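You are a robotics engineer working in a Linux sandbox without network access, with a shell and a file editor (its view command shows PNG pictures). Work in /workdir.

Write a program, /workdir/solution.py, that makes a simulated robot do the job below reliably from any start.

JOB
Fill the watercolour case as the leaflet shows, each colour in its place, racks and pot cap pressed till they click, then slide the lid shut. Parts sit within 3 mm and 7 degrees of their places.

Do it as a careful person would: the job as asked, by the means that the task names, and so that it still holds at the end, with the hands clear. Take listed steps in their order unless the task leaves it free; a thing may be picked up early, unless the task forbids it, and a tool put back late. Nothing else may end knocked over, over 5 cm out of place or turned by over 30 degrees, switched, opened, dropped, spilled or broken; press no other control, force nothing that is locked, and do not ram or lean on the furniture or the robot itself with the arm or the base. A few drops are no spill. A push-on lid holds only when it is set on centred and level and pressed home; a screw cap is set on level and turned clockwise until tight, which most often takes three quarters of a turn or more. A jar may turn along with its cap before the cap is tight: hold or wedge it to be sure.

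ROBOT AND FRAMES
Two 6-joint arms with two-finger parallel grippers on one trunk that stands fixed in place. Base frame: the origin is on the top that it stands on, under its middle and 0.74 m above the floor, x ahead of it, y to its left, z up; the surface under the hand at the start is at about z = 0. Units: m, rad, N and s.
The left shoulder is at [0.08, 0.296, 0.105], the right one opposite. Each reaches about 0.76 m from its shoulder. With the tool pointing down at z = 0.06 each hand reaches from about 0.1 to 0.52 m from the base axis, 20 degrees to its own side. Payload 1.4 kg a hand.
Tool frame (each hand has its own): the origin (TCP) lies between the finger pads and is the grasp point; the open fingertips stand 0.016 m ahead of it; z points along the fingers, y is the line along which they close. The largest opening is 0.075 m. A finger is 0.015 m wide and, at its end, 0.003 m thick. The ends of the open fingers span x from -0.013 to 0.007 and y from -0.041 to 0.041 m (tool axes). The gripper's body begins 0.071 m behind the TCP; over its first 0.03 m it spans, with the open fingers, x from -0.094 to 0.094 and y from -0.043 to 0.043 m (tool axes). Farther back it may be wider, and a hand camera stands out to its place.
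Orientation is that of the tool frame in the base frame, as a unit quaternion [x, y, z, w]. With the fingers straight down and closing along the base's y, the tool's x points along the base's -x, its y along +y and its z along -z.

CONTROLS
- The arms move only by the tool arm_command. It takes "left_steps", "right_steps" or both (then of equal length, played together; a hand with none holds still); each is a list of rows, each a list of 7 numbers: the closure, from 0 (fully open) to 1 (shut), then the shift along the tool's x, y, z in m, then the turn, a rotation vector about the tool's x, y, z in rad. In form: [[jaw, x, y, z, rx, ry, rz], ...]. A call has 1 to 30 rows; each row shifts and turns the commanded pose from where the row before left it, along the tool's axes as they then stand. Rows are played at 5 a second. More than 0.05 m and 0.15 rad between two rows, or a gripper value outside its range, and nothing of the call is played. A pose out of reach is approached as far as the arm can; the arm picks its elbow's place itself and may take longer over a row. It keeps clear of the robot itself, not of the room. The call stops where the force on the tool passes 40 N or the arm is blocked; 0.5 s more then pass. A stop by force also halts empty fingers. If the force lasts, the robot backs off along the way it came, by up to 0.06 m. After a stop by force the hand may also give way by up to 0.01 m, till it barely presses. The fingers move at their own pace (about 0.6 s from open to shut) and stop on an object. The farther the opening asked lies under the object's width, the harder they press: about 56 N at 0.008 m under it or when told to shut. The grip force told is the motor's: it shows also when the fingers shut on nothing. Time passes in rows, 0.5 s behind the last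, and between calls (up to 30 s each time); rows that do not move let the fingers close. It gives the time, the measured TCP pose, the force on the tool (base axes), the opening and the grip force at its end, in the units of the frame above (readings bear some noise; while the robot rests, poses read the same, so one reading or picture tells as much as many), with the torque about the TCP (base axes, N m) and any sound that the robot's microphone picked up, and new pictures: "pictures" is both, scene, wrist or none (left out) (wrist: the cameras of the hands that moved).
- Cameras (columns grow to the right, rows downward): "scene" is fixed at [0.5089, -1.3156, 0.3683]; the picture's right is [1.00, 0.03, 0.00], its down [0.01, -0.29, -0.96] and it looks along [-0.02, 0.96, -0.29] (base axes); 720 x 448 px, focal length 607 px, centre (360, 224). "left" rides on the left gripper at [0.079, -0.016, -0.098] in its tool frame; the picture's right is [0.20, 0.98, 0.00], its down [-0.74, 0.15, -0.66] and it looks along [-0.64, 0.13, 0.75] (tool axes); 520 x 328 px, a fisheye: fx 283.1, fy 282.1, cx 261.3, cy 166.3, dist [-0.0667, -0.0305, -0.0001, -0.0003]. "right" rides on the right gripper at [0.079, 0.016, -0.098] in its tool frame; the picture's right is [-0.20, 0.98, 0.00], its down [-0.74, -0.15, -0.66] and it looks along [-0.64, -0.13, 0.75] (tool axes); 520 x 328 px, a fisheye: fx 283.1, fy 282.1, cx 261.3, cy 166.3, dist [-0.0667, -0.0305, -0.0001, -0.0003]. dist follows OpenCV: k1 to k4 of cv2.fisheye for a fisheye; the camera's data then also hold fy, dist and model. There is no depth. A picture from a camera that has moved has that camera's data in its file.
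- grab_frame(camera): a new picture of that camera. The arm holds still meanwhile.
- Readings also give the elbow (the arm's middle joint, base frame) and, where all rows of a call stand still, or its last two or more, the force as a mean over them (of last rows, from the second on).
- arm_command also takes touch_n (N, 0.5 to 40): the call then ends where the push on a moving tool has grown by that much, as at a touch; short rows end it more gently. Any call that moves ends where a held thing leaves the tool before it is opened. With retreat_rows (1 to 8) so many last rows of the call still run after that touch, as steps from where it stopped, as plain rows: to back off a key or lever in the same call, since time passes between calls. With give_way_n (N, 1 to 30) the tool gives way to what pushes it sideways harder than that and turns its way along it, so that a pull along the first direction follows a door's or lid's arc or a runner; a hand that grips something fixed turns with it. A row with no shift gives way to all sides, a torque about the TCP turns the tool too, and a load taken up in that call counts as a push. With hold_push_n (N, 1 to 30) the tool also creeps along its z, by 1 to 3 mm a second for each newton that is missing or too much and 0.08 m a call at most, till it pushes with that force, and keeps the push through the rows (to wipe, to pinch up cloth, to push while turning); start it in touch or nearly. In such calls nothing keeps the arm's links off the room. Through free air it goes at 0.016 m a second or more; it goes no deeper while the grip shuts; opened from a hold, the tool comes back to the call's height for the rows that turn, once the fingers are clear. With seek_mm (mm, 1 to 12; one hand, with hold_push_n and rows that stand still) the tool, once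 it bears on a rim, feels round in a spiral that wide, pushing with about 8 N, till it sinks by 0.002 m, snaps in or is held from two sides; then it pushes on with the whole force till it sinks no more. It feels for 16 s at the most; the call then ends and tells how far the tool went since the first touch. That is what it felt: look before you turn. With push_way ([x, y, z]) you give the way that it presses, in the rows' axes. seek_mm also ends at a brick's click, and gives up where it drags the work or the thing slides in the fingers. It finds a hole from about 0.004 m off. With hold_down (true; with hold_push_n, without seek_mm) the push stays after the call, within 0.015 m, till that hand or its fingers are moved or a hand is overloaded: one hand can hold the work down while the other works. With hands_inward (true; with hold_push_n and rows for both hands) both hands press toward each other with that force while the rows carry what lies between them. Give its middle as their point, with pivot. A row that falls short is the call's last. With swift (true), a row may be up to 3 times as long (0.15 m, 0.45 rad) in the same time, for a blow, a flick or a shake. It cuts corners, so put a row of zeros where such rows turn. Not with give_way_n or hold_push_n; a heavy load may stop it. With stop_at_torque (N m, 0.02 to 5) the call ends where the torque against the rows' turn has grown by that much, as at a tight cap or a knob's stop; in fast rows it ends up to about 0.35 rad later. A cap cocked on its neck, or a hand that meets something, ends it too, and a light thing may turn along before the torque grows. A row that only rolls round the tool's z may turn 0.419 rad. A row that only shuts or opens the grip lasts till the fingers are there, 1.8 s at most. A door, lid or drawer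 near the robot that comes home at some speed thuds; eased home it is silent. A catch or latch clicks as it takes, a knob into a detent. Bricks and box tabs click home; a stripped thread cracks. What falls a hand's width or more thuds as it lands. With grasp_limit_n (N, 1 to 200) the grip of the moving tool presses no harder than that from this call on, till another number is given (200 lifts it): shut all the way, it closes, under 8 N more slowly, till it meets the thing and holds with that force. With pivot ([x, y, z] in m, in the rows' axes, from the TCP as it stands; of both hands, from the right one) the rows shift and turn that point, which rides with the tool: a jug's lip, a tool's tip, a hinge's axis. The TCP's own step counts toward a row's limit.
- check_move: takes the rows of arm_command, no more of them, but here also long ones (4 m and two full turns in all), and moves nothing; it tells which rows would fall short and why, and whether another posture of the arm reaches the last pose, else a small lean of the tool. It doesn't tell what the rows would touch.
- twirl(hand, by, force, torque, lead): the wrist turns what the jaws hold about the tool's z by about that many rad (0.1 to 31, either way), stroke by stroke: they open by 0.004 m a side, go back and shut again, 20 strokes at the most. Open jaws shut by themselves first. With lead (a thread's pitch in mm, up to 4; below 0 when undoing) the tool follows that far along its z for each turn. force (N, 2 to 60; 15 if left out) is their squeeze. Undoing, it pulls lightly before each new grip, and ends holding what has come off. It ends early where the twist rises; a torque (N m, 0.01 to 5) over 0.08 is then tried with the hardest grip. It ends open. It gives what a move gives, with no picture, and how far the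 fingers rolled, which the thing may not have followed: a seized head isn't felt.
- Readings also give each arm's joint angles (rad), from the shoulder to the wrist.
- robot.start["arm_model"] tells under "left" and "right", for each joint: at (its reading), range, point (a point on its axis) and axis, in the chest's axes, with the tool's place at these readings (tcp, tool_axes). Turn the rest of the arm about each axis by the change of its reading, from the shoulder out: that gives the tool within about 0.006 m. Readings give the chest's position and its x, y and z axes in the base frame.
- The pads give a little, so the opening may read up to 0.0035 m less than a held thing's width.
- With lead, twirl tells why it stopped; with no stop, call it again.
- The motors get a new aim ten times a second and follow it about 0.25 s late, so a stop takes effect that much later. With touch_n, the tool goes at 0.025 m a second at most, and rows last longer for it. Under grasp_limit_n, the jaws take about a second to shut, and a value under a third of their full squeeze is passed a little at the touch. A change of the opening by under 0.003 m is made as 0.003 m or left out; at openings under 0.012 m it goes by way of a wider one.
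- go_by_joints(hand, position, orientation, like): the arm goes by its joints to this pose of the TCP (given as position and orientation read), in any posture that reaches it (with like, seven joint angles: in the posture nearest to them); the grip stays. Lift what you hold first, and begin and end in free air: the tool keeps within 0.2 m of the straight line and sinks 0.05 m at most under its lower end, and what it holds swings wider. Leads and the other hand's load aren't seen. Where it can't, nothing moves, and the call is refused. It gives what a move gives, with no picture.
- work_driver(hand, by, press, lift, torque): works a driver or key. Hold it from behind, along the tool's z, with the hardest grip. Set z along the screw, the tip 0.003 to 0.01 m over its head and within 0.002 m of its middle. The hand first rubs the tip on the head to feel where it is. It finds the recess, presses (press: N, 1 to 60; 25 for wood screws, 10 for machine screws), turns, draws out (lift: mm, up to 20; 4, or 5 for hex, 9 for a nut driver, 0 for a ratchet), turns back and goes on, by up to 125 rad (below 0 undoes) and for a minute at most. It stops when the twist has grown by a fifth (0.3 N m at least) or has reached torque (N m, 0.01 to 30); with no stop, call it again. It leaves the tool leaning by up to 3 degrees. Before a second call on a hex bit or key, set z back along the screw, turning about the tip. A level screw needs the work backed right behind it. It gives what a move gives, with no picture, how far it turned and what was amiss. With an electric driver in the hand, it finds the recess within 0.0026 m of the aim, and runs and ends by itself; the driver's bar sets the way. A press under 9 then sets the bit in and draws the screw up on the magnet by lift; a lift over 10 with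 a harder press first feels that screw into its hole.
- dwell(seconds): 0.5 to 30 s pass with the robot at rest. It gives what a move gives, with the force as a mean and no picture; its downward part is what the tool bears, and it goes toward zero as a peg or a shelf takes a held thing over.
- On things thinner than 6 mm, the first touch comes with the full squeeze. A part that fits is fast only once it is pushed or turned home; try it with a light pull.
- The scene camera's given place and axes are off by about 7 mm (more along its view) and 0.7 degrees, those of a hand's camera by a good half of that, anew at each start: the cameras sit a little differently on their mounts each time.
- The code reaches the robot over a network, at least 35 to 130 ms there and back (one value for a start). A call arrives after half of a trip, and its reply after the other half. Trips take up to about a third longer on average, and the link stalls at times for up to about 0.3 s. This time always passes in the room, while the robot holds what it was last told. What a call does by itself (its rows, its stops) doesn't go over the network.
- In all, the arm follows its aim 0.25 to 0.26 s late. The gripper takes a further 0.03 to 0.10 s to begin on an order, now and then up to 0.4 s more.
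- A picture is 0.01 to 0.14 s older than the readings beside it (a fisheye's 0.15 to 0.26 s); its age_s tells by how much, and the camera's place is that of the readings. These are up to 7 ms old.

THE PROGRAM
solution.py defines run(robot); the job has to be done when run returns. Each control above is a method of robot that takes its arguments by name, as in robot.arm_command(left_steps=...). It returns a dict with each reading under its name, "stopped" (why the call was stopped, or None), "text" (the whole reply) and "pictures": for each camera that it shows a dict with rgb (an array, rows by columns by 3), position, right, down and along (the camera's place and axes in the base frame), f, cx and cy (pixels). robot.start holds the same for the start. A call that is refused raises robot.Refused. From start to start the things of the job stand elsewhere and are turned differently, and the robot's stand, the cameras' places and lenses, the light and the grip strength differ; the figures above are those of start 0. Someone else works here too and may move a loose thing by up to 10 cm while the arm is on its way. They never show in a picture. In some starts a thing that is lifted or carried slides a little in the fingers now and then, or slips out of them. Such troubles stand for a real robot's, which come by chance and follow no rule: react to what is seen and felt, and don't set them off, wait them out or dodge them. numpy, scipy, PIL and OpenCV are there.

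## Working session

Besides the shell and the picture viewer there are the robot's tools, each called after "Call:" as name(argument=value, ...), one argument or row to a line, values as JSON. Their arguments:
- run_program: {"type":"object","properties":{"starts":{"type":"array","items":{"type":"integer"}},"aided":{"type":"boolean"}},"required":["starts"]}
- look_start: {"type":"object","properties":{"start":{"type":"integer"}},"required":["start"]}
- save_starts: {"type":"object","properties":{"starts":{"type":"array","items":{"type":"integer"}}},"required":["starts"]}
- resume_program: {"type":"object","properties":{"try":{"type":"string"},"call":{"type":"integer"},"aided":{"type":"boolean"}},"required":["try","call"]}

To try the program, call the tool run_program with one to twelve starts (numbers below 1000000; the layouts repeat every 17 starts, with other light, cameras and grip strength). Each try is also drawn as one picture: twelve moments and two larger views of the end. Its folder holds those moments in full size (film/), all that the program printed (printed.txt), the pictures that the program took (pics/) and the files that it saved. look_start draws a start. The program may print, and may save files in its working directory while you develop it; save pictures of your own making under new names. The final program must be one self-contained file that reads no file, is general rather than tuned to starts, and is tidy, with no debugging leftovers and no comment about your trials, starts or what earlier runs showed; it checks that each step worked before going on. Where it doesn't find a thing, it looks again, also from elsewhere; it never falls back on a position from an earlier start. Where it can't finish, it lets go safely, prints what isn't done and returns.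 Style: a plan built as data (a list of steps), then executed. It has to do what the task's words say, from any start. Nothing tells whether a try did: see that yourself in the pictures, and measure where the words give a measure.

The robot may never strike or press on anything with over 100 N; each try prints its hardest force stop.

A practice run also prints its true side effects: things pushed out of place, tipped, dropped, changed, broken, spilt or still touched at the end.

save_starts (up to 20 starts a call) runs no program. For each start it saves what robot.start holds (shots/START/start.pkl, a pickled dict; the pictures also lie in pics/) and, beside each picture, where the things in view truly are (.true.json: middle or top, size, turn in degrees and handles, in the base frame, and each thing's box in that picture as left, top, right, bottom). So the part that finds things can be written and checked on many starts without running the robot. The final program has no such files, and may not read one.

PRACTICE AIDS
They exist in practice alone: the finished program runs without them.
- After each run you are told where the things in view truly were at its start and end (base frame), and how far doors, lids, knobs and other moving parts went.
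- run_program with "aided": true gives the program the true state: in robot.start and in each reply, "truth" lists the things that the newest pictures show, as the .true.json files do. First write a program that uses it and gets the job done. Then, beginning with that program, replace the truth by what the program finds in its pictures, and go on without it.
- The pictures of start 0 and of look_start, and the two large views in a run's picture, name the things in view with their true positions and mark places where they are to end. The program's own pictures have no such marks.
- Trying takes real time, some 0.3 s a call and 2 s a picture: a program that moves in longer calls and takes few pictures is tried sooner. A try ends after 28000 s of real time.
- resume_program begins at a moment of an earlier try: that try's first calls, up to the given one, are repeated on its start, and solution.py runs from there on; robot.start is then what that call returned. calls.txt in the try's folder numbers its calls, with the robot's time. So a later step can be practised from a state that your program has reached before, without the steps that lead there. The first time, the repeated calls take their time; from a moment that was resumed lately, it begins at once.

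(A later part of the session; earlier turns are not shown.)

Call:
run_program(
  starts=[228,229,230,231,232,233,234,235,236,237,238,239],
)

```text
start 228: the program ran to its end; ended at 2582 s after 1415 calls; force stops 0; side effects: none; picture: runs/079_start228/film.png
truly, at the start (base frame, m): watercolour case middle [0.316, -0.227, 0.026], turned -113.0 degrees; paint pan middle [0.232, 0.203, 0.013], turned -27.0 degrees; paint pan middle [0.286, -0.01, 0.013], turned 93.0 degrees; paint pan middle [0.172, -0.015, 0.013], turned -32.0 degrees; paint pan middle [0.469, 0.126, 0.011], turned -54.0 degrees; paint pan middle [0.168, 0.176, 0.013], turned 179.0 degrees; paint pan middle [0.407, 0.177, 0.013], turned 117.0 degrees; paint pan middle [0.161, 0.135, 0.013], turned -96.0 degrees; paint pan middle [0.292, 0.145, 0.013], turned 29.0 degrees; paint pan middle [0.093, 0.0, 0.007], turned 17.0 degrees; paint pan middle [0.348, -0.036, 0.013], turned 176.0 degrees; mixing well middle [0.04, -0.422, 0.009], turned -58.0 degrees; rinsing pot middle [0.206, -0.592, 0.018], turned -12.0 degrees; travel brush middle [0.257, -0.521, 0.018], turned -90.0 degrees; sliding lid middle [0.409, -0.597, 0.025], turned 114.0 degrees; pan rack middle [0.415, 0.08, 0.011], turned -90.0 degrees
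truly, at the end (base frame, m): watercolour case middle [0.275, -0.214, 0.026], turned 110.0 degrees; paint pan middle [0.282, -0.308, 0.021], turned 111.0 degrees; paint pan middle [0.274, -0.285, 0.021], turned -69.0 degrees; paint pan middle [0.265, -0.263, 0.021], turned 111.0 degrees; paint pan middle [0.256, -0.241, 0.021], turned 111.0 degrees; paint pan middle [0.248, -0.218, 0.021], turned 111.0 degrees; paint pan middle [0.331, -0.29, 0.021], turned -69.0 degrees; paint pan middle [0.322, -0.267, 0.021], turned 111.0 degrees; paint pan middle [0.313, -0.245, 0.021], turned -69.0 degrees; paint pan middle [0.305, -0.222, 0.021], turned -69.0 degrees; paint pan middle [0.296, -0.2, 0.021], turned -70.0 degrees; mixing well middle [0.267, -0.108, 0.021], turned -42.0 degrees; mixing well middle [0.28, -0.144, 0.021], turned 81.0 degrees; travel brush middle [0.288, -0.253, 0.031], turned 111.0 degrees; sliding lid middle [0.273, -0.211, 0.053], turned -70.0 degrees; pan rack middle [0.314, -0.245, 0.015], turned 111.0 degrees
purple pan: the purple pan would not go in
purple pan: the purple pan would not go in
green pan: the left arm was held up: stopped in row 5 (left hand): the held thing left the tool; the commanded pose is now the measured one
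green pan: the pan is not where it was
LEFT [] calls 1415 clock 2580.5 real 1767

start 229: the program ran to its end; ended at 1858 s after 998 calls; force stops 0; side effects: none; picture: runs/079_start229/film.png
truly, at the start (base frame, m): watercolour case middle [0.341, 0.202, 0.026], turned 165.0 degrees; paint pan middle [0.298, 0.562, 0.013], turned 44.0 degrees; paint pan middle [0.521, 0.568, 0.007], turned 28.0 degrees; paint pan middle [0.231, 0.463, 0.013], turned 75.0 degrees; paint pan middle [0.363, 0.639, 0.011], turned -58.0 degrees; paint pan middle [0.221, 0.671, 0.007], turned -108.0 degrees; paint pan middle [0.336, 0.45, 0.013], turned -53.0 degrees; paint pan middle [0.074, 0.55, 0.007], turned -89.0 degrees; paint pan middle [0.382, 0.398, 0.013], turned -12.0 degrees; paint pan middle [0.132, 0.563, 0.007], turned -124.0 degrees; paint pan middle [0.479, 0.595, 0.013], turned 70.0 degrees; mixing well middle [0.091, -0.041, 0.009], turned -148.0 degrees; mixing well middle [0.161, -0.082, 0.009], turned -87.0 degrees; rinsing pot middle [0.247, -0.164, 0.018], turned -155.0 degrees; travel brush middle [0.307, -0.071, 0.018], turned -90.0 degrees; sliding lid middle [0.417, -0.07, 0.025], turned -90.0 degrees
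truly, at the end (base frame, m): watercolour case middle [0.231, 0.193, 0.026], turned -103.0 degrees; paint pan middle [0.277, 0.275, 0.021], turned 77.0 degrees; paint pan middle [0.271, 0.251, 0.021], turned 77.0 degrees; paint pan middle [0.266, 0.228, 0.021], turned 77.0 degrees; paint pan middle [0.261, 0.204, 0.021], turned 77.0 degrees; paint pan middle [0.255, 0.181, 0.021], turned -103.0 degrees; paint pan middle [0.227, 0.287, 0.021], turned 76.0 degrees; paint pan middle [0.221, 0.264, 0.021], turned -103.0 degrees; paint pan middle [0.215, 0.24, 0.021], turned 76.0 degrees; paint pan middle [0.21, 0.217, 0.021], turned -104.0 degrees; paint pan middle [0.204, 0.193, 0.021], turned 76.0 degrees; mixing well middle [0.178, 0.1, 0.021], turned 1.0 degrees; mixing well middle [0.187, 0.137, 0.021], turned -9.0 degrees; travel brush middle [0.24, 0.232, 0.031], turned -103.0 degrees; sliding lid middle [0.229, 0.19, 0.053], turned -103.0 degrees; pan rack middle [0.215, 0.24, 0.015], turned 76.0 degrees
red pan: the red pan would not go in
brown pan: the pan is not where it was
lid: the lid would not enter its grooves
lid: the right arm was held up: it leant on something
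LEFT [] calls 998 clock 1856.0 real 1425

start 230: the program ran to its end; ended at 1407 s after 744 calls; force stops 0; side effects: none; picture: runs/079_start230/film.png
truly, at the start (base frame, m): watercolour case middle [0.352, 0.247, 0.026], turned 31.0 degrees; paint pan middle [0.197, 0.564, 0.012], turned -104.0 degrees; paint pan middle [0.349, 0.553, 0.013], turned 13.0 degrees; paint pan middle [0.203, 0.408, 0.013], turned 91.0 degrees; paint pan middle [0.376, 0.617, 0.013], turned -70.0 degrees; paint pan middle [0.272, 0.468, 0.013], turned -49.0 degrees; paint pan middle [0.508, 0.417, 0.013], turned -50.0 degrees; paint pan middle [0.204, 0.655, 0.013], turned -19.0 degrees; paint pan middle [0.453, 0.657, 0.013], turned -177.0 degrees; paint pan middle [0.132, 0.432, 0.007], turned -85.0 degrees; paint pan middle [0.407, 0.492, 0.013], turned -74.0 degrees; mixing well middle [0.254, -0.013, 0.015], turned 78.0 degrees; mixing well middle [0.117, -0.051, 0.009], turned 151.0 degrees; rinsing pot middle [0.131, -0.177, 0.012], turned 52.0 degrees; travel brush middle [0.307, -0.071, 0.018], turned -90.0 degrees; sliding lid middle [0.433, -0.031, 0.025], turned 89.0 degrees
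truly, at the end (base frame, m): watercolour case middle [0.278, 0.194, 0.026], turned -108.0 degrees; paint pan middle [0.33, 0.272, 0.021], turned 72.0 degrees; paint pan middle [0.323, 0.249, 0.021], turned -108.0 degrees; paint pan middle [0.316, 0.226, 0.021], turned -108.0 degrees; paint pan middle [0.308, 0.203, 0.021], turned 72.0 degrees; paint pan middle [0.301, 0.181, 0.021], turned -108.0 degrees; paint pan middle [0.28, 0.287, 0.021], turned 73.0 degrees; paint pan middle [0.273, 0.264, 0.021], turned -107.0 degrees; paint pan middle [0.266, 0.241, 0.021], turned 73.0 degrees; paint pan middle [0.259, 0.218, 0.021], turned 73.0 degrees; paint pan middle [0.251, 0.195, 0.021], turned 73.0 degrees; mixing well middle [0.23, 0.141, 0.021], turned 30.0 degrees; mixing well middle [0.219, 0.105, 0.021], turned 136.0 degrees; travel brush middle [0.29, 0.231, 0.031], turned -107.0 degrees; sliding lid middle [0.277, 0.191, 0.053], turned -108.0 degrees; pan rack middle [0.266, 0.242, 0.015], turned 73.0 degrees
brown pan: the pan is not where it was
lid: the lid is not where it was
LEFT [] calls 744 clock 1405.3 real 1106

start 231: the program ran to its end; ended at 2144 s after 1128 calls; force stops 1, the hardest at 40 N; side effects: none; picture: runs/079_start231/film.png
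truly, at the start (base frame, m): watercolour case middle [0.374, -0.371, 0.026], turned 59.0 degrees; paint pan middle [0.121, -0.162, 0.013], turned -10.0 degrees; paint pan middle [0.382, -0.049, 0.013], turned 47.0 degrees; paint pan middle [0.105, -0.076, 0.013], turned 2.0 degrees; paint pan middle [0.338, -0.013, 0.013], turned -78.0 degrees; paint pan middle [0.204, -0.104, 0.013], turned 56.0 degrees; paint pan middle [0.139, -0.224, 0.011], turned -62.0 degrees; paint pan middle [0.159, -0.019, 0.013], turned -50.0 degrees; paint pan middle [0.125, -0.348, 0.007], turned 108.0 degrees; paint pan middle [0.281, -0.177, 0.013], turned -45.0 degrees; mixing well middle [0.51, -0.483, 0.015], turned -118.0 degrees; mixing well middle [0.554, -0.593, 0.015], turned -63.0 degrees; rinsing pot middle [0.601, -0.754, 0.012], turned -72.0 degrees; travel brush middle [0.609, -0.521, 0.018], turned -46.0 degrees; sliding lid middle [0.778, -0.49, 0.023], turned 102.0 degrees; pan rack middle [0.241, 0.087, 0.011], turned -22.0 degrees
truly, at the end (base frame, m): watercolour case middle [0.426, -0.686, 0.026], turned 135.0 degrees; paint pan middle [0.472, -0.769, 0.021], turned 135.0 degrees; paint pan middle [0.455, -0.752, 0.021], turned 135.0 degrees; paint pan middle [0.438, -0.735, 0.021], turned 135.0 degrees; paint pan middle [0.42, -0.718, 0.021], turned -45.0 degrees; paint pan middle [0.403, -0.701, 0.021], turned -45.0 degrees; paint pan middle [0.509, -0.732, 0.021], turned 136.0 degrees; paint pan middle [0.492, -0.715, 0.021], turned -44.0 degrees; paint pan middle [0.475, -0.698, 0.021], turned 136.0 degrees; paint pan middle [0.457, -0.681, 0.021], turned -45.0 degrees; paint pan middle [0.44, -0.664, 0.021], turned 135.0 degrees; mixing well middle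 [0.402, -0.62, 0.021], turned 168.0 degrees; mixing well middle [0.375, -0.593, 0.021], turned 103.0 degrees; rinsing pot middle [0.348, -0.648, 0.024], turned -71.0 degrees; travel brush middle [0.455, -0.716, 0.031], turned 135.0 degrees; sliding lid middle [0.423, -0.685, 0.053], turned -45.0 degrees
green pan: the pan is not where it was
black pan: the pan is not where it was
pot cap: the right arm was held up: stopped in row 10 (right hand): the force on the tool passed its limit at 40 N (the readings are from after the stop); the commanded pose is now the measured one
lid: the lid would not enter its grooves
LEFT [] calls 1128 clock 2143.6 real 1485

start 232: the program ran to its end; ended at 1513 s after 822 calls; force stops 0; side effects: none; picture: runs/079_start232/film.png
truly, at the start (base frame, m): watercolour case middle [0.297, 0.238, 0.026], turned -159.0 degrees; paint pan middle [0.238, 0.6, 0.013], turned 21.0 degrees; paint pan middle [0.341, 0.647, 0.013], turned 125.0 degrees; paint pan middle [0.286, 0.443, 0.013], turned 32.0 degrees; paint pan middle [0.401, 0.656, 0.013], turned -132.0 degrees; paint pan middle [0.208, 0.653, 0.013], turned 57.0 degrees; paint pan middle [0.186, 0.43, 0.01], turned 179.0 degrees; paint pan middle [0.492, 0.426, 0.013], turned -130.0 degrees; paint pan middle [0.291, 0.63, 0.013], turned 2.0 degrees; paint pan middle [0.347, 0.438, 0.013], turned -116.0 degrees; mixing well middle [0.249, -0.214, 0.012], turned -23.0 degrees; rinsing pot middle [0.306, -0.185, 0.018], turned -1.0 degrees; travel brush middle [0.307, -0.071, 0.018], turned -90.0 degrees; sliding lid middle [0.417, -0.079, 0.025], turned 93.0 degrees; pan rack middle [0.493, 0.645, 0.011], turned 69.0 degrees; pan rack middle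 [0.494, 0.52, 0.011], turned 31.0 degrees
truly, at the end (base frame, m): watercolour case middle [0.284, 0.21, 0.026], turned -111.0 degrees; paint pan middle [0.34, 0.285, 0.021], turned 70.0 degrees; paint pan middle [0.332, 0.262, 0.021], turned -110.0 degrees; paint pan middle [0.323, 0.24, 0.021], turned 70.0 degrees; paint pan middle [0.315, 0.217, 0.021], turned -110.0 degrees; paint pan middle [0.306, 0.195, 0.021], turned 69.0 degrees; paint pan middle [0.292, 0.303, 0.021], turned -111.0 degrees; paint pan middle [0.283, 0.281, 0.021], turned -111.0 degrees; paint pan middle [0.275, 0.258, 0.021], turned -111.0 degrees; paint pan middle [0.266, 0.236, 0.021], turned 69.0 degrees; paint pan middle [0.257, 0.213, 0.021], turned -111.0 degrees; mixing well middle [0.233, 0.16, 0.021], turned 39.0 degrees; mixing well middle [0.22, 0.124, 0.021], turned 107.0 degrees; rinsing pot middle [0.28, 0.122, 0.024], turned 64.0 degrees; travel brush middle [0.299, 0.248, 0.031], turned -110.0 degrees; sliding lid middle [0.283, 0.206, 0.053], turned 69.0 degrees
pot: the pot is not to be seen in its seat
LEFT [] calls 822 clock 1510.6 real 1171

start 233: the program ran to its end; ended at 1721 s after 960 calls; force stops 0; side effects: none; picture: runs/079_start233/film.png
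truly, at the start (base frame, m): watercolour case middle [0.333, -0.402, 0.026], turned 131.0 degrees; paint pan middle [0.032, -0.117, 0.01], turned 48.0 degrees; paint pan middle [0.382, 0.007, 0.01], turned -100.0 degrees; paint pan middle [0.134, -0.262, 0.007], turned -52.0 degrees; paint pan middle [0.252, -0.066, 0.013], turned -24.0 degrees; paint pan middle [0.144, -0.183, 0.013], turned -29.0 degrees; paint pan middle [0.325, -0.051, 0.013], turned 118.0 degrees; paint pan middle [0.106, -0.137, 0.013], turned -161.0 degrees; paint pan middle [0.219, 0.014, 0.013], turned -7.0 degrees; paint pan middle [0.117, -0.03, 0.013], turned -113.0 degrees; paint pan middle [0.281, -0.177, 0.013], turned -45.0 degrees; mixing well middle [0.482, -0.511, 0.015], turned 104.0 degrees; mixing well middle [0.549, -0.582, 0.015], turned 134.0 degrees; rinsing pot middle [0.627, -0.711, 0.016], turned -155.0 degrees; travel brush middle [0.621, -0.54, 0.018], turned -45.0 degrees; sliding lid middle [0.714, -0.455, 0.025], turned -35.0 degrees
truly, at the end (base frame, m): watercolour case middle [0.506, -0.741, 0.026], turned 136.0 degrees; paint pan middle [0.554, -0.822, 0.021], turned -44.0 degrees; paint pan middle [0.536, -0.805, 0.021], turned 136.0 degrees; paint pan middle [0.519, -0.788, 0.021], turned -44.0 degrees; paint pan middle [0.501, -0.772, 0.021], turned -44.0 degrees; paint pan middle [0.484, -0.755, 0.021], turned -44.0 degrees; paint pan middle [0.589, -0.784, 0.021], turned -44.0 degrees; paint pan middle [0.572, -0.767, 0.021], turned 136.0 degrees; paint pan middle [0.555, -0.751, 0.021], turned -44.0 degrees; paint pan middle [0.537, -0.734, 0.021], turned 136.0 degrees; paint pan middle [0.52, -0.717, 0.021], turned -44.0 degrees; mixing well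 middle [0.481, -0.674, 0.021], turned 164.0 degrees; mixing well middle [0.454, -0.648, 0.021], turned 86.0 degrees; rinsing pot middle [0.428, -0.703, 0.024], turned -30.0 degrees; travel brush middle [0.535, -0.769, 0.031], turned 137.0 degrees; sliding lid middle [0.503, -0.739, 0.053], turned -44.0 degrees
red pan: the pan is not where it was
black pan: the black pan would not go in
LEFT [] calls 960 clock 1721.1 real 1255

start 234: the program ran to its end; ended at 1639 s after 898 calls; force stops 0; side effects: none; picture: runs/079_start234/film.png
truly, at the start (base frame, m): watercolour case middle [0.206, 0.1, 0.026], turned -155.0 degrees; paint pan middle [0.243, 0.46, 0.013], turned 23.0 degrees; paint pan middle [0.385, 0.415, 0.013], turned -30.0 degrees; paint pan middle [0.125, 0.418, 0.007], turned 81.0 degrees; paint pan middle [0.214, 0.525, 0.013], turned 110.0 degrees; paint pan middle [0.48, 0.281, 0.01], turned -87.0 degrees; paint pan middle [0.29, 0.327, 0.013], turned -131.0 degrees; paint pan middle [0.409, 0.334, 0.013], turned 169.0 degrees; paint pan middle [0.264, 0.53, 0.013], turned 117.0 degrees; mixing well middle [0.099, -0.06, 0.009], turned 167.0 degrees; mixing well middle [0.207, -0.115, 0.015], turned -117.0 degrees; rinsing pot middle [0.284, -0.314, 0.015], turned 120.0 degrees; travel brush middle [0.307, -0.171, 0.018], turned -90.0 degrees; sliding lid middle [0.456, -0.224, 0.024], turned 93.0 degrees; pan rack middle [0.503, 0.42, 0.011], turned -119.0 degrees; pan rack middle [0.378, 0.537, 0.011], turned -92.0 degrees
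truly, at the end (base frame, m): watercolour case middle [0.384, 0.121, 0.026], turned -133.0 degrees; paint pan middle [0.464, 0.17, 0.021], turned 47.0 degrees; paint pan middle [0.448, 0.153, 0.021], turned 47.0 degrees; paint pan middle [0.431, 0.134, 0.021], turned 48.0 degrees; paint pan middle [0.415, 0.117, 0.021], turned 48.0 degrees; paint pan middle [0.398, 0.099, 0.021], turned 47.0 degrees; paint pan middle [0.426, 0.205, 0.021], turned 48.0 degrees; paint pan middle [0.409, 0.187, 0.021], turned -133.0 degrees; paint pan middle [0.393, 0.17, 0.021], turned -133.0 degrees; paint pan middle [0.377, 0.152, 0.021], turned -133.0 degrees; paint pan middle [0.36, 0.134, 0.021], turned 47.0 degrees; mixing well middle [0.318, 0.094, 0.021], turned -131.0 degrees; mixing well middle [0.292, 0.067, 0.021], turned -118.0 degrees; rinsing pot middle [0.348, 0.041, 0.024], turned -74.0 degrees; travel brush middle [0.411, 0.152, 0.031], turned -133.0 degrees; sliding lid middle [0.381, 0.119, 0.053], turned 47.0 degrees
purple pan: the pan is not where it was
LEFT [] calls 898 clock 1636.7 real 1287

start 235: the program ran to its end; ended at 1889 s after 1145 calls; force stops 0; side effects: none; picture: runs/079_start235/film.png
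truly, at the start (base frame, m): watercolour case middle [0.273, -0.245, 0.026], turned -16.0 degrees; paint pan middle [0.267, -0.037, 0.013], turned 38.0 degrees; paint pan middle [0.497, -0.071, 0.013], turned -32.0 degrees; paint pan middle [0.132, -0.061, 0.007], turned 94.0 degrees; paint pan middle [0.373, 0.124, 0.013], turned 2.0 degrees; paint pan middle [0.127, -0.01, 0.007], turned -64.0 degrees; paint pan middle [0.439, 0.17, 0.01], turned -91.0 degrees; paint pan middle [0.079, 0.079, 0.007], turned -9.0 degrees; paint pan middle [0.321, -0.087, 0.013], turned 30.0 degrees; paint pan middle [0.211, 0.142, 0.013], turned -151.0 degrees; paint pan middle [0.325, 0.169, 0.011], turned 11.0 degrees; mixing well middle [0.15, -0.616, 0.009], turned 53.0 degrees; mixing well middle [0.104, -0.534, 0.009], turned -87.0 degrees; rinsing pot middle [0.249, -0.533, 0.018], turned 110.0 degrees; travel brush middle [0.311, -0.583, 0.018], turned -90.0 degrees; sliding lid middle [0.49, -0.653, 0.023], turned 179.0 degrees
truly, at the end (base frame, m): watercolour case middle [0.264, -0.256, 0.026], turned -94.0 degrees; paint pan middle [0.296, -0.168, 0.021], turned -94.0 degrees; paint pan middle [0.295, -0.192, 0.021], turned 86.0 degrees; paint pan middle [0.293, -0.215, 0.021], turned -94.0 degrees; paint pan middle [0.292, -0.239, 0.021], turned 86.0 degrees; paint pan middle [0.29, -0.264, 0.021], turned 86.0 degrees; paint pan middle [0.244, -0.164, 0.021], turned 86.0 degrees; paint pan middle [0.243, -0.189, 0.021], turned -94.0 degrees; paint pan middle [0.241, -0.212, 0.021], turned -94.0 degrees; paint pan middle [0.24, -0.236, 0.021], turned 86.0 degrees; paint pan middle [0.238, -0.26, 0.021], turned -94.0 degrees; mixing well middle [0.228, -0.356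, 0.021], turned 34.0 degrees; mixing well middle [0.231, -0.318, 0.021], turned -96.0 degrees; travel brush middle [0.267, -0.215, 0.031], turned -93.0 degrees; sliding lid middle [0.264, -0.26, 0.053], turned 86.0 degrees; pan rack middle [0.241, -0.212, 0.015], turned -94.0 degrees
pink pan: the right arm was held up: stopped in row 6 (right hand): the held thing left the tool; the commanded pose is now the measured one
blue pan: the blue pan is out of reach
blue pan: the blue pan is out of reach
blue pan: the blue pan is out of reach
blue pan: the pan is not where it was
LEFT [] calls 1145 clock 1889.5 real 1440

start 236: the program ran to its end; ended at 1825 s after 1007 calls; force stops 0; side effects: none; picture: runs/079_start236/film.png
truly, at the start (base frame, m): watercolour case middle [0.427, -0.301, 0.026], turned 67.0 degrees; paint pan middle [0.185, -0.189, 0.013], turned -172.0 degrees; paint pan middle [0.378, -0.092, 0.013], turned 148.0 degrees; paint pan middle [0.024, -0.084, 0.01], turned 15.0 degrees; paint pan middle [0.35, -0.137, 0.013], turned 18.0 degrees; paint pan middle [0.125, -0.253, 0.007], turned 76.0 degrees; paint pan middle [0.249, -0.068, 0.013], turned 154.0 degrees; paint pan middle [0.122, -0.181, 0.013], turned 162.0 degrees; paint pan middle [0.362, 0.018, 0.011], turned 142.0 degrees; paint pan middle [0.267, -0.2, 0.013], turned -28.0 degrees; paint pan middle [0.172, -0.066, 0.013], turned -3.0 degrees; mixing well middle [0.436, -0.719, 0.009], turned -132.0 degrees; mixing well middle [0.603, -0.687, 0.012], turned 79.0 degrees; rinsing pot middle [0.464, -0.63, 0.012], turned 143.0 degrees; travel brush middle [0.621, -0.54, 0.018], turned -45.0 degrees; sliding lid middle [0.793, -0.474, 0.024], turned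 16.0 degrees
truly, at the end (base frame, m): watercolour case middle [0.417, -0.689, 0.026], turned 128.0 degrees; paint pan middle [0.453, -0.776, 0.021], turned -51.0 degrees; paint pan middle [0.437, -0.758, 0.021], turned -52.0 degrees; paint pan middle [0.422, -0.738, 0.021], turned 129.0 degrees; paint pan middle [0.407, -0.719, 0.021], turned 129.0 degrees; paint pan middle [0.392, -0.7, 0.021], turned -51.0 degrees; paint pan middle [0.494, -0.743, 0.021], turned -51.0 degrees; paint pan middle [0.478, -0.725, 0.021], turned 129.0 degrees; paint pan middle [0.463, -0.706, 0.021], turned 129.0 degrees; paint pan middle [0.448, -0.687, 0.021], turned -51.0 degrees; paint pan middle [0.433, -0.668, 0.021], turned -51.0 degrees; mixing well middle [0.401, -0.62, 0.021], turned 82.0 degrees; mixing well middle [0.377, -0.59, 0.021], turned -102.0 degrees; rinsing pot middle [0.344, -0.641, 0.024], turned 43.0 degrees; travel brush middle [0.442, -0.722, 0.031], turned 128.0 degrees; sliding lid middle [0.414, -0.686, 0.053], turned -51.0 degrees
red pan: the pan is not red
red pan: the pan is not where it was
LEFT [] calls 1007 clock 1825.2 real 1282

start 237: the program ran to its end; ended at 1572 s after 836 calls; force stops 0; side effects: none; picture: runs/079_start237/film.png
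truly, at the start (base frame, m): watercolour case middle [0.316, -0.392, 0.026], turned 50.0 degrees; paint pan middle [0.174, -0.298, 0.007], turned -163.0 degrees; paint pan middle [0.268, 0.035, 0.013], turned -88.0 degrees; paint pan middle [0.134, -0.03, 0.013], turned -45.0 degrees; paint pan middle [0.12, -0.11, 0.013], turned 121.0 degrees; paint pan middle [0.246, 0.137, 0.007], turned -131.0 degrees; paint pan middle [0.064, -0.153, 0.007], turned 44.0 degrees; paint pan middle [0.221, -0.116, 0.013], turned 57.0 degrees; paint pan middle [0.16, -0.197, 0.013], turned 66.0 degrees; paint pan middle [0.34, -0.163, 0.012], turned -176.0 degrees; mixing well middle [0.705, -0.644, 0.012], turned 60.0 degrees; mixing well middle [0.583, -0.551, 0.015], turned -174.0 degrees; rinsing pot middle [0.505, -0.584, 0.016], turned 42.0 degrees; travel brush middle [0.622, -0.533, 0.018], turned -46.0 degrees; sliding lid middle [0.7, -0.457, 0.025], turned -46.0 degrees; pan rack middle [0.363, -0.045, 0.011], turned 145.0 degrees
truly, at the end (base frame, m): watercolour case middle [0.424, -0.672, 0.026], turned 131.0 degrees; paint pan middle [0.464, -0.757, 0.021], turned 131.0 degrees; paint pan middle [0.448, -0.739, 0.021], turned -49.0 degrees; paint pan middle [0.432, -0.721, 0.021], turned -49.0 degrees; paint pan middle [0.416, -0.702, 0.021], turned -49.0 degrees; paint pan middle [0.4, -0.684, 0.021], turned 131.0 degrees; paint pan middle [0.503, -0.723, 0.021], turned -49.0 degrees; paint pan middle [0.487, -0.705, 0.021], turned -49.0 degrees; paint pan middle [0.471, -0.687, 0.021], turned 131.0 degrees; paint pan middle [0.455, -0.668, 0.021], turned 131.0 degrees; paint pan middle [0.44, -0.65, 0.021], turned -49.0 degrees; mixing well middle [0.38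, -0.575, 0.021], turned -26.0 degrees; mixing well middle [0.405, -0.603, 0.021], turned -10.0 degrees; rinsing pot middle [0.349, -0.627, 0.024], turned -54.0 degrees; travel brush middle [0.449, -0.702, 0.031], turned 131.0 degrees; sliding lid middle [0.423, -0.669, 0.053], turned -49.0 degrees
LEFT [] calls 836 clock 1571.7 real 1108

start 238: the program ran to its end; ended at 1379 s after 774 calls; force stops 0; side effects: none; picture: runs/079_start238/film.png
truly, at the start (base frame, m): watercolour case middle [0.394, -0.317, 0.026], turned 71.0 degrees; paint pan middle [0.171, -0.229, 0.013], turned 55.0 degrees; paint pan middle [0.207, -0.104, 0.013], turned -45.0 degrees; paint pan middle [0.051, -0.128, 0.012], turned -8.0 degrees; paint pan middle [0.194, -0.061, 0.013], turned 137.0 degrees; paint pan middle [0.209, -0.199, 0.013], turned -113.0 degrees; paint pan middle [0.206, 0.014, 0.013], turned 133.0 degrees; paint pan middle [0.161, -0.294, 0.007], turned -25.0 degrees; paint pan middle [0.255, 0.076, 0.013], turned 75.0 degrees; paint pan middle [0.109, -0.178, 0.013], turned -159.0 degrees; paint pan middle [0.156, -0.003, 0.013], turned -171.0 degrees; mixing well middle [0.504, -0.503, 0.015], turned -45.0 degrees; mixing well middle [0.708, -0.622, 0.015], turned 32.0 degrees; rinsing pot middle [0.52, -0.76, 0.012], turned -139.0 degrees; travel brush middle [0.621, -0.54, 0.018], turned -45.0 degrees; sliding lid middle [0.698, -0.462, 0.025], turned -45.0 degrees
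truly, at the end (base frame, m): watercolour case middle [0.422, -0.697, 0.026], turned 129.0 degrees; paint pan middle [0.46, -0.784, 0.021], turned 130.0 degrees; paint pan middle [0.444, -0.765, 0.021], turned -51.0 degrees; paint pan middle [0.429, -0.747, 0.021], turned -51.0 degrees; paint pan middle [0.414, -0.728, 0.021], turned 129.0 degrees; paint pan middle [0.398, -0.71, 0.021], turned 130.0 degrees; paint pan middle [0.5, -0.751, 0.021], turned -51.0 degrees; paint pan middle [0.485, -0.732, 0.021], turned 129.0 degrees; paint pan middle [0.469, -0.714, 0.021], turned 129.0 degrees; paint pan middle [0.454, -0.695, 0.021], turned -50.0 degrees; paint pan middle [0.439, -0.676, 0.021], turned 129.0 degrees; mixing well middle [0.405, -0.629, 0.021], turned -6.0 degrees; mixing well middle [0.381, -0.599, 0.021], turned -88.0 degrees; rinsing pot middle [0.349, -0.651, 0.024], turned -48.0 degrees; travel brush middle [0.449, -0.729, 0.031], turned 129.0 degrees; sliding lid middle [0.42, -0.695, 0.053], turned -51.0 degrees
blue pan: the pan is not where it was
LEFT [] calls 774 clock 1379.4 real 991

start 239: the program ran to its end; ended at 2472 s after 1414 calls; force stops 0; side effects: none; picture: runs/079_start239/film.png
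truly, at the start (base frame, m): watercolour case middle [0.386, -0.365, 0.026], turned 29.0 degrees; paint pan middle [0.141, -0.054, 0.013], turned 134.0 degrees; paint pan middle [0.401, -0.018, 0.011], turned 112.0 degrees; paint pan middle [0.174, -0.086, 0.013], turned -141.0 degrees; paint pan middle [0.384, -0.127, 0.01], turned 61.0 degrees; paint pan middle [0.11, -0.178, 0.013], turned -142.0 degrees; paint pan middle [0.319, 0.061, 0.01], turned 45.0 degrees; paint pan middle [0.245, 0.094, 0.013], turned -80.0 degrees; paint pan middle [0.116, -0.361, 0.007], turned -34.0 degrees; paint pan middle [0.338, -0.147, 0.013], turned -176.0 degrees; mixing well middle [0.441, -0.592, 0.009], turned -121.0 degrees; mixing well middle [0.703, -0.658, 0.012], turned 138.0 degrees; rinsing pot middle [0.454, -0.706, 0.012], turned 125.0 degrees; travel brush middle [0.621, -0.54, 0.018], turned -45.0 degrees; sliding lid middle [0.741, -0.525, 0.025], turned 136.0 degrees; pan rack middle [0.308, -0.004, 0.011], turned -45.0 degrees
truly, at the end (base frame, m): watercolour case middle [0.386, -0.365, 0.026], turned 29.0 degrees; paint pan middle [0.295, -0.385, 0.021], turned -151.0 degrees; paint pan middle [0.315, -0.373, 0.021], turned -151.0 degrees; paint pan middle [0.337, -0.362, 0.021], turned -151.0 degrees; paint pan middle [0.357, -0.351, 0.021], turned 29.0 degrees; paint pan middle [0.379, -0.339, 0.021], turned -151.0 degrees; paint pan middle [0.319, -0.43, 0.021], turned 28.0 degrees; paint pan middle [0.361, -0.407, 0.021], turned -153.0 degrees; paint pan middle [0.403, -0.385, 0.021], turned -151.0 degrees; mixing well middle [0.761, -0.67, 0.009], turned 178.0 degrees; rinsing pot middle [0.454, -0.706, 0.012], turned 125.0 degrees; travel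 brush middle [0.622, -0.54, 0.018], turned -45.0 degrees; sliding lid middle [0.742, -0.525, 0.025], turned 136.0 degrees; pan rack middle [0.361, -0.407, 0.015], turned -152.0 degrees; pan rack middle [0.336, -0.362, 0.015], turned -151.0 degrees; pot cap middle [0.519, -0.657, 0.005], turned 15.0 degrees
look over the bench: the left arm was held up: stopped in row 18 (left hand): the arm was blocked; the commanded pose is now the measured one
look over the bench: the left arm was held up: stopped in row 3 (left hand): the arm was blocked; the commanded pose is now the measured one
look over the bench: the left arm was held up: stopped in row 3 (left hand): the arm was blocked; the commanded pose is now the measured one
look over the bench: the left arm was held up: stopped in row 3 (left hand): the arm was blocked; the commanded pose is now the measured one
pink pan: the pan is not where it was
outer well: the well did not come along
outer well: the well did not come along
outer well: the well did not come along
outer well: the well did not come along
outer well: the well did not come along
outer well: the outer well is out of reach
outer well: the outer well is out of reach
outer well: the outer well is out of reach
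outer well: the outer well is out of reach
outer well: the outer well is out of reach
outer well: the outer well is out of reach
outer well: the right arm has no free way
LEFT ['outer well', 'pot', 'pot cap'] calls 1414 clock 2471.9 real 1695
```

```bash
cd /workdir; n=$(grep -n "STEP outer well" runs/079_start239/notes.txt | head -1 | cut -d: -f2 | cut -d' ' -f1); echo $n; W=150 ./ev.sh 079_start239 $n 1200 | head -70
```

```text
522
522 SITS well [0.91, 0.91] [-0.6  0.5  0.2]
522 STEP outer well s16 628s
522 == outer well right False cost 5.3 r 0.73 tilt 54>0 w 2 c 3.0
526 spot well [0.49] [-3.8 -2.5 -2.3 | 0.8 1.3 0.9] tilt 4
529 spot well [0.43, 0.72] [-1.2 1.4 0.2 | 6.4 8.5 1.2] tilt 14
533 creep 0.0 -3.8 [-1.2  3.8  4.6] gap 24.1
535 creep -3.0 -3.6 [-0.6  3.6  3.6] gap 13.7
537 creep 1.5 -3.6 [1.  3.6 4.4] gap 13.7
539 creep 1.5 7.1 [ 1.  -7.1  3.7] gap 13.7
540 creep 6.0 1.9 [-0.4 -1.9  5.1] gap 10.7
542 creep 6.0 15.1 [  2.2 -15.1   2.6] gap 10.7
543 pinch gap 0.0
544 TROUBLE outer well the well did not come along t5 672s
572 search 9 views; found [(lid, (0.9)), (brush, (0.73)), (cap, (0.94)), (well, (0.73))] 18
572 STEP outer well
572 == outer well right False cost 5.1 r 0.74 tilt 52>0 w 2 c 3.0
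575 spot well [0.83] [2.7 1.1 0.2 | 0.1 -0.4 0.3] tilt 1
578 spot well [0.78] [-0.2 -0.2 -2.0 | 0.4 0.3 0.3] tilt 0
584 creep 0.0 -3.8 [2.6 3.8 8. ] gap 25.9
585 creep -3.0 -8.3 [2.8 8.3 5.1] gap 12.9
586 creep -3.2 -8.5 [2.9 8.5 5.6] gap 13.3
587 creep -3.2 -6.6 [2.3 6.6 7.3] gap 13.3
588 creep -3.2 -5.1 [1.8 5.1 7.5] gap 13.3
589 creep -3.2 -2.9 [1.7 2.9 7.6] gap 13.3
590 creep 1.2 -3.2 [1.  3.2 6.7] gap 10.0
591 creep 1.2 -1.2 [1.  1.2 8.1] gap 10.0
592 creep 1.2 -0.6 [0.8 0.6 6.8] gap 10.0
593 creep 1.2 0.9 [ 0.4 -0.9  8.1] gap 10.0
594 pinch gap 0.0
595 TROUBLE outer well the well did not come along t6 729s
710 search 33 views; found [(lid, (0.9)), (brush, (0.7)), (cap, (0.95)), (well, (0.71)), (pot, (0.7))] 18
710 STEP outer well
710 == outer well right False cost 5.7 r 0.77 tilt 65>0 w 2 c 3.0
713 spot well [0.82] [1.4 -1.8 0.6 | -0.3 -0.1 -0.1] tilt 1
716 spot well [0.75] [0.2 0.4 -2.2 | -0.1 0.6 -0.8] tilt 1
722 creep 0.0 -1.0 [-0.4  1.   3.7] gap 22.9
723 creep -3.0 -4.2 [-0.2  4.2  4.2] gap 16.6
724 creep 0.9 -2.3 [0.2 2.3 5.1] gap 16.6
725 creep 0.9 0.8 [-0.  -0.8  4.4] gap 16.6
726 creep 5.3 3.0 [-1.5 -3.   7.7] gap 11.5
727 creep 5.3 4.2 [-1.6 -4.2  5.8] gap 11.5
728 creep 5.3 7.1 [-1.7 -7.1  6.8] gap 11.5
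729 pinch gap 0.0
730 TROUBLE outer well the well did not come along t7 889s
758 search 9 views; found [(lid, (0.92)), (brush, (0.73)), (cap, (0.94)), (well, (0.69))] 18
758 STEP outer well
758 == outer well right False cost 6.9 r 0.77 tilt 61>0 w 2 c 3.0
762 spot well [0.81] [1.2 -2.0 0.2 | -0.3 0.0 -0.3] tilt 1
765 spot well [0.69] [-0.1 -0.0 -1.3 | 0.1 0.2 -0.2] tilt 1
769 creep 0.0 -0.4 [-1.5  0.4  2.9] gap 22.9
770 creep -3.0 -7.8 [-2.1  7.8  1.5] gap 14.1
772 creep -2.7 -3.1 [-1.2  3.1 20.7] gap 13.7
773 creep 1.7 0.9 [ 0.1 -0.9  3.5] gap 10.7
774 pinch gap 0.0
775 TROUBLE outer well the well did not come along t8 940s
800 search 8 views; found [(lid, (0.91)), (brush, (0.74)), (well, (0.68))] 18
800 STEP outer well
800 == outer well right False cost 8.9 r 0.78 tilt 65>0 w 2 c 3.0
804 spot well [0.80] [-0.1 -2.0 -0.3 | -0.3 -0.0 -0.3] tilt 1
807 spot well [0.78] [1.2 0.1 -2.2 | -0.0 0.4 -0.4] tilt 1
812 creep 0.0 -0.7 [1.1 0.7 4.4] gap 22.9
813 creep -3.0 -3.4 [1.1 3.4 4.3] gap 15.2
814 creep 1.7 -0.5 [1.6 0.5 5.1] gap 15.5
815 creep 1.7 2.1 [ 1.3 -2.1  5.4] gap 15.5
816 creep 6.1 3.9 [ 0.8 -3.9  7.7] gap 11.5
817 creep 6.1 4.5 [ 0.6 -4.5  5.3] gap 11.5
818 creep 6.1 7.2 [ 0.1 -7.2  7. ] gap 11.5
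819 pinch gap 0.7
820 TROUBLE outer well the well did not come along t9 1007s
941 search 33 views; found [(lid, (0.9)), (brush, (0.77)), (cap, (0.94)), (pot, (0.7)), (well, (0.67))] 18
```

```bash
cd /workdir && python3 vw.py 079_start239 526 529 578 716 765 807 -s 1.1 -c 3; sed -n 1,76p src/j_grasps.py; for r in runs/07[169]*; do grep -H "pinch gap" $r/notes.txt | sed 's/runs.//; s/.notes.txt//; s/pinch gap//; s/None//' | tr '\n' ' '; done; echo; grep -h "== \(outer\|inner\|pot\).* w 2 " runs/07[169]*/notes.txt runs/06[5-9]*/notes.txt | cut -c1-90
```

```text
# ---------------------------------------------------------------- choosing grasps

HOVER, SPARE, CUP_WALL = 0.055, 0.014, 0.002
AWKWARD = 3.0       # a part that costs more to take is drawn nearer first
TIP = MM * np.array([[-6, 0, 16], [7, 0, 16]])      # the corners of a fingertip, in the tool frame


@dataclass(eq=False)
class Grasp:
    T: np.ndarray       # the tool in the part's frame as it takes hold
    shut: np.ndarray    # the same once the fingers have shut and lined the part up
    opening: float
    width: float
    cost: float         # of taking the part so
    fitting: float      # the cost of leading it into its seat so
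    by_rim: bool = False


def across(centre, lever, width, swings, turn=np.eye(4), most=30, skews=(0,), cost=0.0, floor=-np.inf):
    """Grasps that close along the y axis of turn, swung about it from straight down and skewed; in mm and degrees."""
    poses = turn @ rot_y(np.multiply(swings, DEG)) @ DOWN
    poses[:, :3, 3] = MM * (centre - poses[:, :3, 2] * lever)
    grasps = []
    for T, swing in zip(poses @ pose(-PAD), swings):
        T[2, 3] += max(0, MM * floor - apply(T, TIP)[:, 2].min())
        for skew in skews if abs(swing) < 55 else (0,):
            askew = pose(MM * np.array(centre)) @ rot_z(skew * DEG) @ pose(-MM * np.array(centre))
            grasps.append(Grasp(askew @ T, T, MM * (width + 0.2 * abs(skew)) + SPARE, MM * width,
                                cost + abs(skew) / 20, (swing / 15) ** 2 if abs(swing) <= most else np.inf))
    return grasps


def overturned(kind, grasps):
    """The like of some grasps for a part that lies upside down."""
    return [replace(grasp, T=kind.overturn @ grasp.T, shut=kind.overturn @ grasp.shut, fitting=np.inf) for grasp in grasps]


def astride(kind, back, height, tilt, gap, end):
    """The tool in a cup's frame, tilted from straight down, with one fingertip so far back from its wall and the other a gap away."""
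    return shift(0, -kind.half[0] - back, height) @ rot_x(tilt) @ shift(0, gap / 2, 0.016) @ rot_z(end) @ DOWN @ shift(-PAD[0])


def by_the_rim(kind):
    """Slanting grasps of a cup's near wall, for one that is too far away to be taken across."""
    tall = 2 * kind.half[2]
    return [Grasp(astride(kind, 0.005, 0.008, tilt, opening, end), astride(kind, 0, tall - 0.006, 0, CUP_WALL, end), opening, CUP_WALL,
                  AWKWARD, np.inf, True)
            for tilt, end in zip(*combinations(np.arange(36, 80, 4) * DEG, HALF_TURN)) for opening in [tall / np.sin(tilt) + 0.004]]


ROUND_ABOUT, FROM_ABOVE, ASKEW = np.arange(-180, 180, 7.5), np.arange(-52.5, 53, 7.5), (0, -12, 12)
GRASPS = {
    "pan": across((0, 0, 7), (5, 9, 4), 30, ROUND_ABOUT, skews=ASKEW) + across((0, 0, 7), (5, 9, 2), 20, ROUND_ABOUT, rot_z(np.pi / 2), -1),
    "rack": across((0, 0, 5), (0, 0, 2.5), 37, FROM_ABOVE, skews=ASKEW, floor=1.5),
    "well": across((0, 0, 8.5), (0, 0, 5), 32, ROUND_ABOUT) + by_the_rim(WELL_KIND),
    "pot": across((0, 0, 12), (0, 0, 6), 38, ROUND_ABOUT) + by_the_rim(POT_KIND),
    "cap": across((0, 0, 4.5), (0, 0, 1), 43, FROM_ABOVE, floor=1.2)
    + overturned(CAP_KIND, across((0, 0, 4.5), (0, 0, 1), 43, FROM_ABOVE[FROM_ABOVE <= 0], floor=1.2)),
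    "brush": [grasp for end in HALF_TURN for x in (0, -25, 25, -70)
              for grasp in across((x, 0, 0), (0, 0, 0), 9, FROM_ABOVE, rot_z(end), 30 if abs(x) < 30 else -1, cost=abs(x) / 50, floor=-3.7)],
    "lid": across((0, 0, 12), (0, 0, 1), 14, FROM_ABOVE, most=23, skews=ASKEW, floor=6),
    "case": [grasp for end in HALF_TURN
             for centre, width, yaw in [((x, y, 37), 10, 0) for x in (-90, -45, 0, 45, 90) for y in (70, -70)] + [((-124, 0, 37), 8, np.pi / 2)]
             for grasp in across(centre, (0, 0, 0), width, (0, -15, 15, -30, 30), rot_z(yaw + end), cost=abs(centre[0]) / 100)],
    "board": [grasp for end in HALF_TURN for y in (55, -48)
              for grasp in across((-48, y, 11), (0, 0, 0), 18, FROM_ABOVE, rot_z(np.pi / 2 + end), floor=7.5)],
}


def hover(T, height=HOVER):
    """The pose that a tool pose is approached from."""
    return pose(height * unit(UP - T[..., :3, 2])) @ T


071_start214:749  3.4  071_start216:925  2.3  071_start220:534  2.9  071_start220:656  3.4  071_start221:544  3.6  071_start222:561  0.0  071_start222:609  2.4  076_start226:1551  4.0  079_start228:1189  3.9  079_start231:622  2.5  079_start233:668  3.6  079_start237:538  3.0  079_start238:492  2.7  079_start239:543  0.0  079_start239:594  0.0  079_start239:729  0.0  079_start239:774  0.0  079_start239:819  0.7  
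728 == pot right False cost 4.0 r 0.71 tilt 45>0 w 2 c 3.0
905 == pot right False cost 4.1 r 0.71 tilt 45>0 w 2 c 3.0
519 == outer well right False cost 4.9 r 0.75 tilt 58>0 w 2 c 3.0
626 == pot right False cost 4.9 r 0.44 tilt 61>0 w 2 c 3.0
524 == outer well right False cost 4.5 r 0.72 tilt 52>0 w 2 c 3.0
542 == outer well right False cost 4.3 r 0.73 tilt 50>0 w 2 c 3.0
587 == outer well right False cost 5.0 r 0.74 tilt 53>0 w 2 c 3.0
1532 == outer well right False cost 3.9 r 0.69 tilt 41>0 w 2 c 3.0
1159 == outer well right False cost 7.4 r 0.12 tilt 41>0 w 2 c 3.0
598 == pot right False cost 4.0 r 0.71 tilt 44>0 w 2 c 3.0
648 == pot right False cost 4.2 r 0.71 tilt 46>0 w 2 c 3.0
519 == outer well right False cost 4.8 r 0.75 tilt 57>0 w 2 c 3.0
472 == outer well right False cost 4.4 r 0.72 tilt 48>0 w 2 c 3.0
522 == outer well right False cost 5.3 r 0.73 tilt 54>0 w 2 c 3.0
572 == outer well right False cost 5.1 r 0.74 tilt 52>0 w 2 c 3.0
710 == outer well right False cost 5.7 r 0.77 tilt 65>0 w 2 c 3.0
758 == outer well right False cost 6.9 r 0.77 tilt 61>0 w 2 c 3.0
800 == outer well right False cost 8.9 r 0.78 tilt 65>0 w 2 c 3.0
670 == outer well right False cost 4.7 r 0.75 tilt 57>0 w 2 c 3.0
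487 == outer well right False cost 4.5 r 0.72 tilt 53>0 w 2 c 3.0
486 == outer well right False cost 4.3 r 0.73 tilt 50>0 w 2 c 3.0
530 == outer well right False cost 5.4 r 0.74 tilt 52>0 w 2 c 3.0
707 == outer well right False cost 5.1 r 0.74 tilt 64>0 w 2 c 3.0
770 == outer well right False cost 6.7 r 0.12 tilt 41>0 w 2 c 3.0
```

View /workdir/pics/a.png

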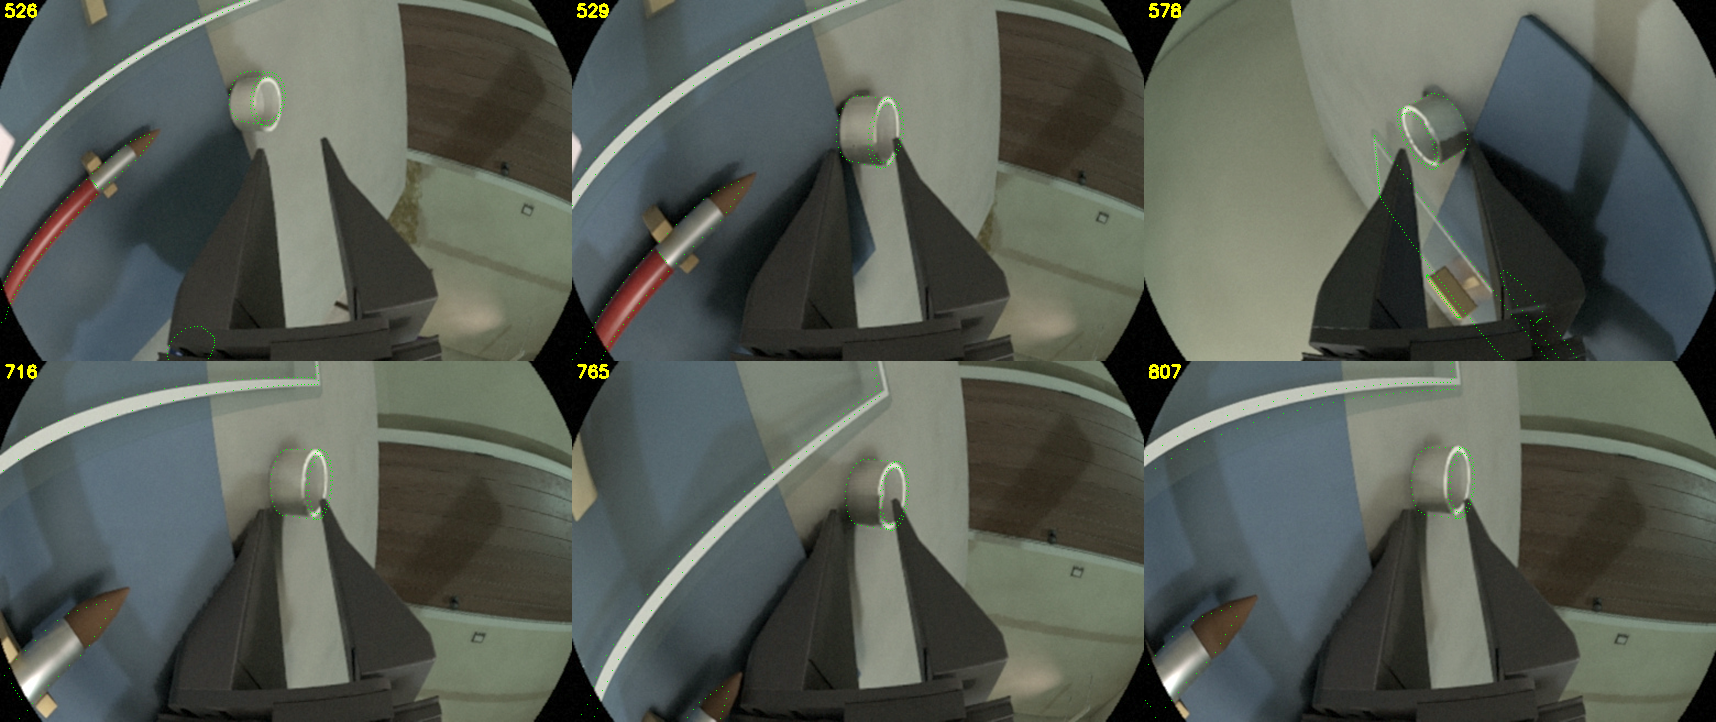

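```bash
cd /workdir && ./build.sh; cat > t169.py <<'E'
from dl import *
from lib import *
import glob,re
lib.note=lambda *a:None
for D in sorted(glob.glob('runs/069*')+glob.glob('runs/07[169]*')):
    try: L=open(D+'/notes.txt').read().split('\n')
    except Exception: continue
    ks=[k for k,l in enumerate(L) if 'pinch gap' in l]
    if not ks: continue
    V,_=views_of(D[5:]);w=loadck(D[5:],'s5');B=w.room.boards[1].T
    for k in ks:
        c=int(L[k].split()[0]);j=max(i for i in range(k) if ' w 2 ' in L[i]);name='pot' if '== pot' in L[j] else 'well'
        v=V[max(x for x in V if x<=c)];T=min([p[1] for p in v.e['parts'] if p[0]==name],key=lambda T:norm(T[:3,3]-v.tool[:3,3]))
        b=apply(inv(B),T[:3,3])/MM;zs=[float(re.search(r'([-\d.]+) *\]',l).group(1)) for l in L[j:k] if 'creep' in l]
        moved=any('BOARD' in l for l in L[:k])
        print(D[5:],int(D.split('start')[1])%17,name,L[j].split(' r ')[1][:13],'edge %.0f'%(box_distance(b[:2],-np.array(BOARD_SIZE),np.array(BOARD_SIZE))),b[:2].round(),'t%.0f'%(tilt_of(T)/DEG),'moved'*moved,'z',np.round(np.median(zs),1),L[k].split()[3])
E
python3 t169.py
```

```text
069_start203 16 well 0.75 tilt 57> edge 7 [ -62. -137.] t15  z 0.0 2.5Traceback (most recent call last):
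  File "/workdir/t169.py", line 10, in <module>
    V,_=views_of(D[5:]);w=loadck(D[5:],'s5');B=w.room.boards[1].T
        ~~~~~~~~^^^^^^^
  File "/workdir/vw.py", line 6, in views_of
    L=pickle.load(open(rundir(r)+'/log.pkl','rb'));out={}
                  ~~~~^^^^^^^^^^^^^^^^^^^^^^^^^^^
FileNotFoundError: [Errno 2] No such file or directory: '/workdir/runs/069_start204/log.pkl'
```

```bash
cd /workdir && sed -i 's/^    if not ks: continue/    if not ks or not os.path.exists(D+"\/log.pkl"): continue/; s/^import glob,re/import glob,re,os/' t169.py && python3 t169.py
```

```text
069_start203 16 well 0.75 tilt 57> edge 7 [ -62. -137.] t15  z 0.0 2.5
069_start205 1 well 0.73 tilt 50> edge 11 [ -71. -140.] t13  z 2.6 0.0
069_start205 1 well 0.74 tilt 52> edge 21 [ -68. -150.] t1  z 6.6 0.0
069_start205 1 well 0.74 tilt 64> edge 20 [ -64. -150.] t1 moved z 2.6 2.5
071_start214 10 pot 0.71 tilt 45> edge 65 [-208. -166.] t1  z 7.6 3.4
071_start216 12 pot 0.71 tilt 45> edge 5 [-159. -127.] t13  z 2.0 2.3
071_start220 16 well 0.75 tilt 58> edge 10 [ -63. -139.] t15  z 0.5 2.9
071_start220 16 pot 0.44 tilt 61> edge 30 [-183.  139.] t1 moved z 4.5 3.4
071_start221 0 well 0.72 tilt 52> edge -9 [ -42. -121.] t1  z 2.8 3.6
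071_start222 1 well 0.73 tilt 50> edge 15 [ -73. -144.] t13  z 4.0 0.0
071_start222 1 well 0.74 tilt 53> edge 23 [ -72. -153.] t1  z 6.2 2.4
076_start226 5 well 0.69 tilt 41> edge -28 [ -90. -101.] t1  z 2.2 4.0
079_start228 7 well 0.12 tilt 41> edge 111 [-265.   95.] t2  z 2.0 3.9
079_start231 10 pot 0.71 tilt 44> edge 64 [-207. -165.] t0  z 7.5 2.5
079_start233 12 pot 0.71 tilt 46> edge 6 [-160. -129.] t15  z 4.6 3.6
079_start237 16 well 0.75 tilt 57> edge 10 [ -63. -139.] t15  z 0.0 3.0
079_start238 0 well 0.72 tilt 48> edge -10 [ -41. -120.] t1  z 3.3 2.7
079_start239 1 well 0.73 tilt 54> edge 15 [ -75. -145.] t4  z 4.1 0.0
079_start239 1 well 0.74 tilt 52> edge 25 [ -73. -154.] t1  z 7.4 0.0
079_start239 1 well 0.77 tilt 65> edge 55 [ -56. -185.] t1  z 5.1 0.0
079_start239 1 well 0.77 tilt 61> edge 55 [ -57. -185.] t1  z 3.2 0.0
079_start239 1 well 0.78 tilt 65> edge 58 [ -56. -188.] t1  z 5.3 0.7
```

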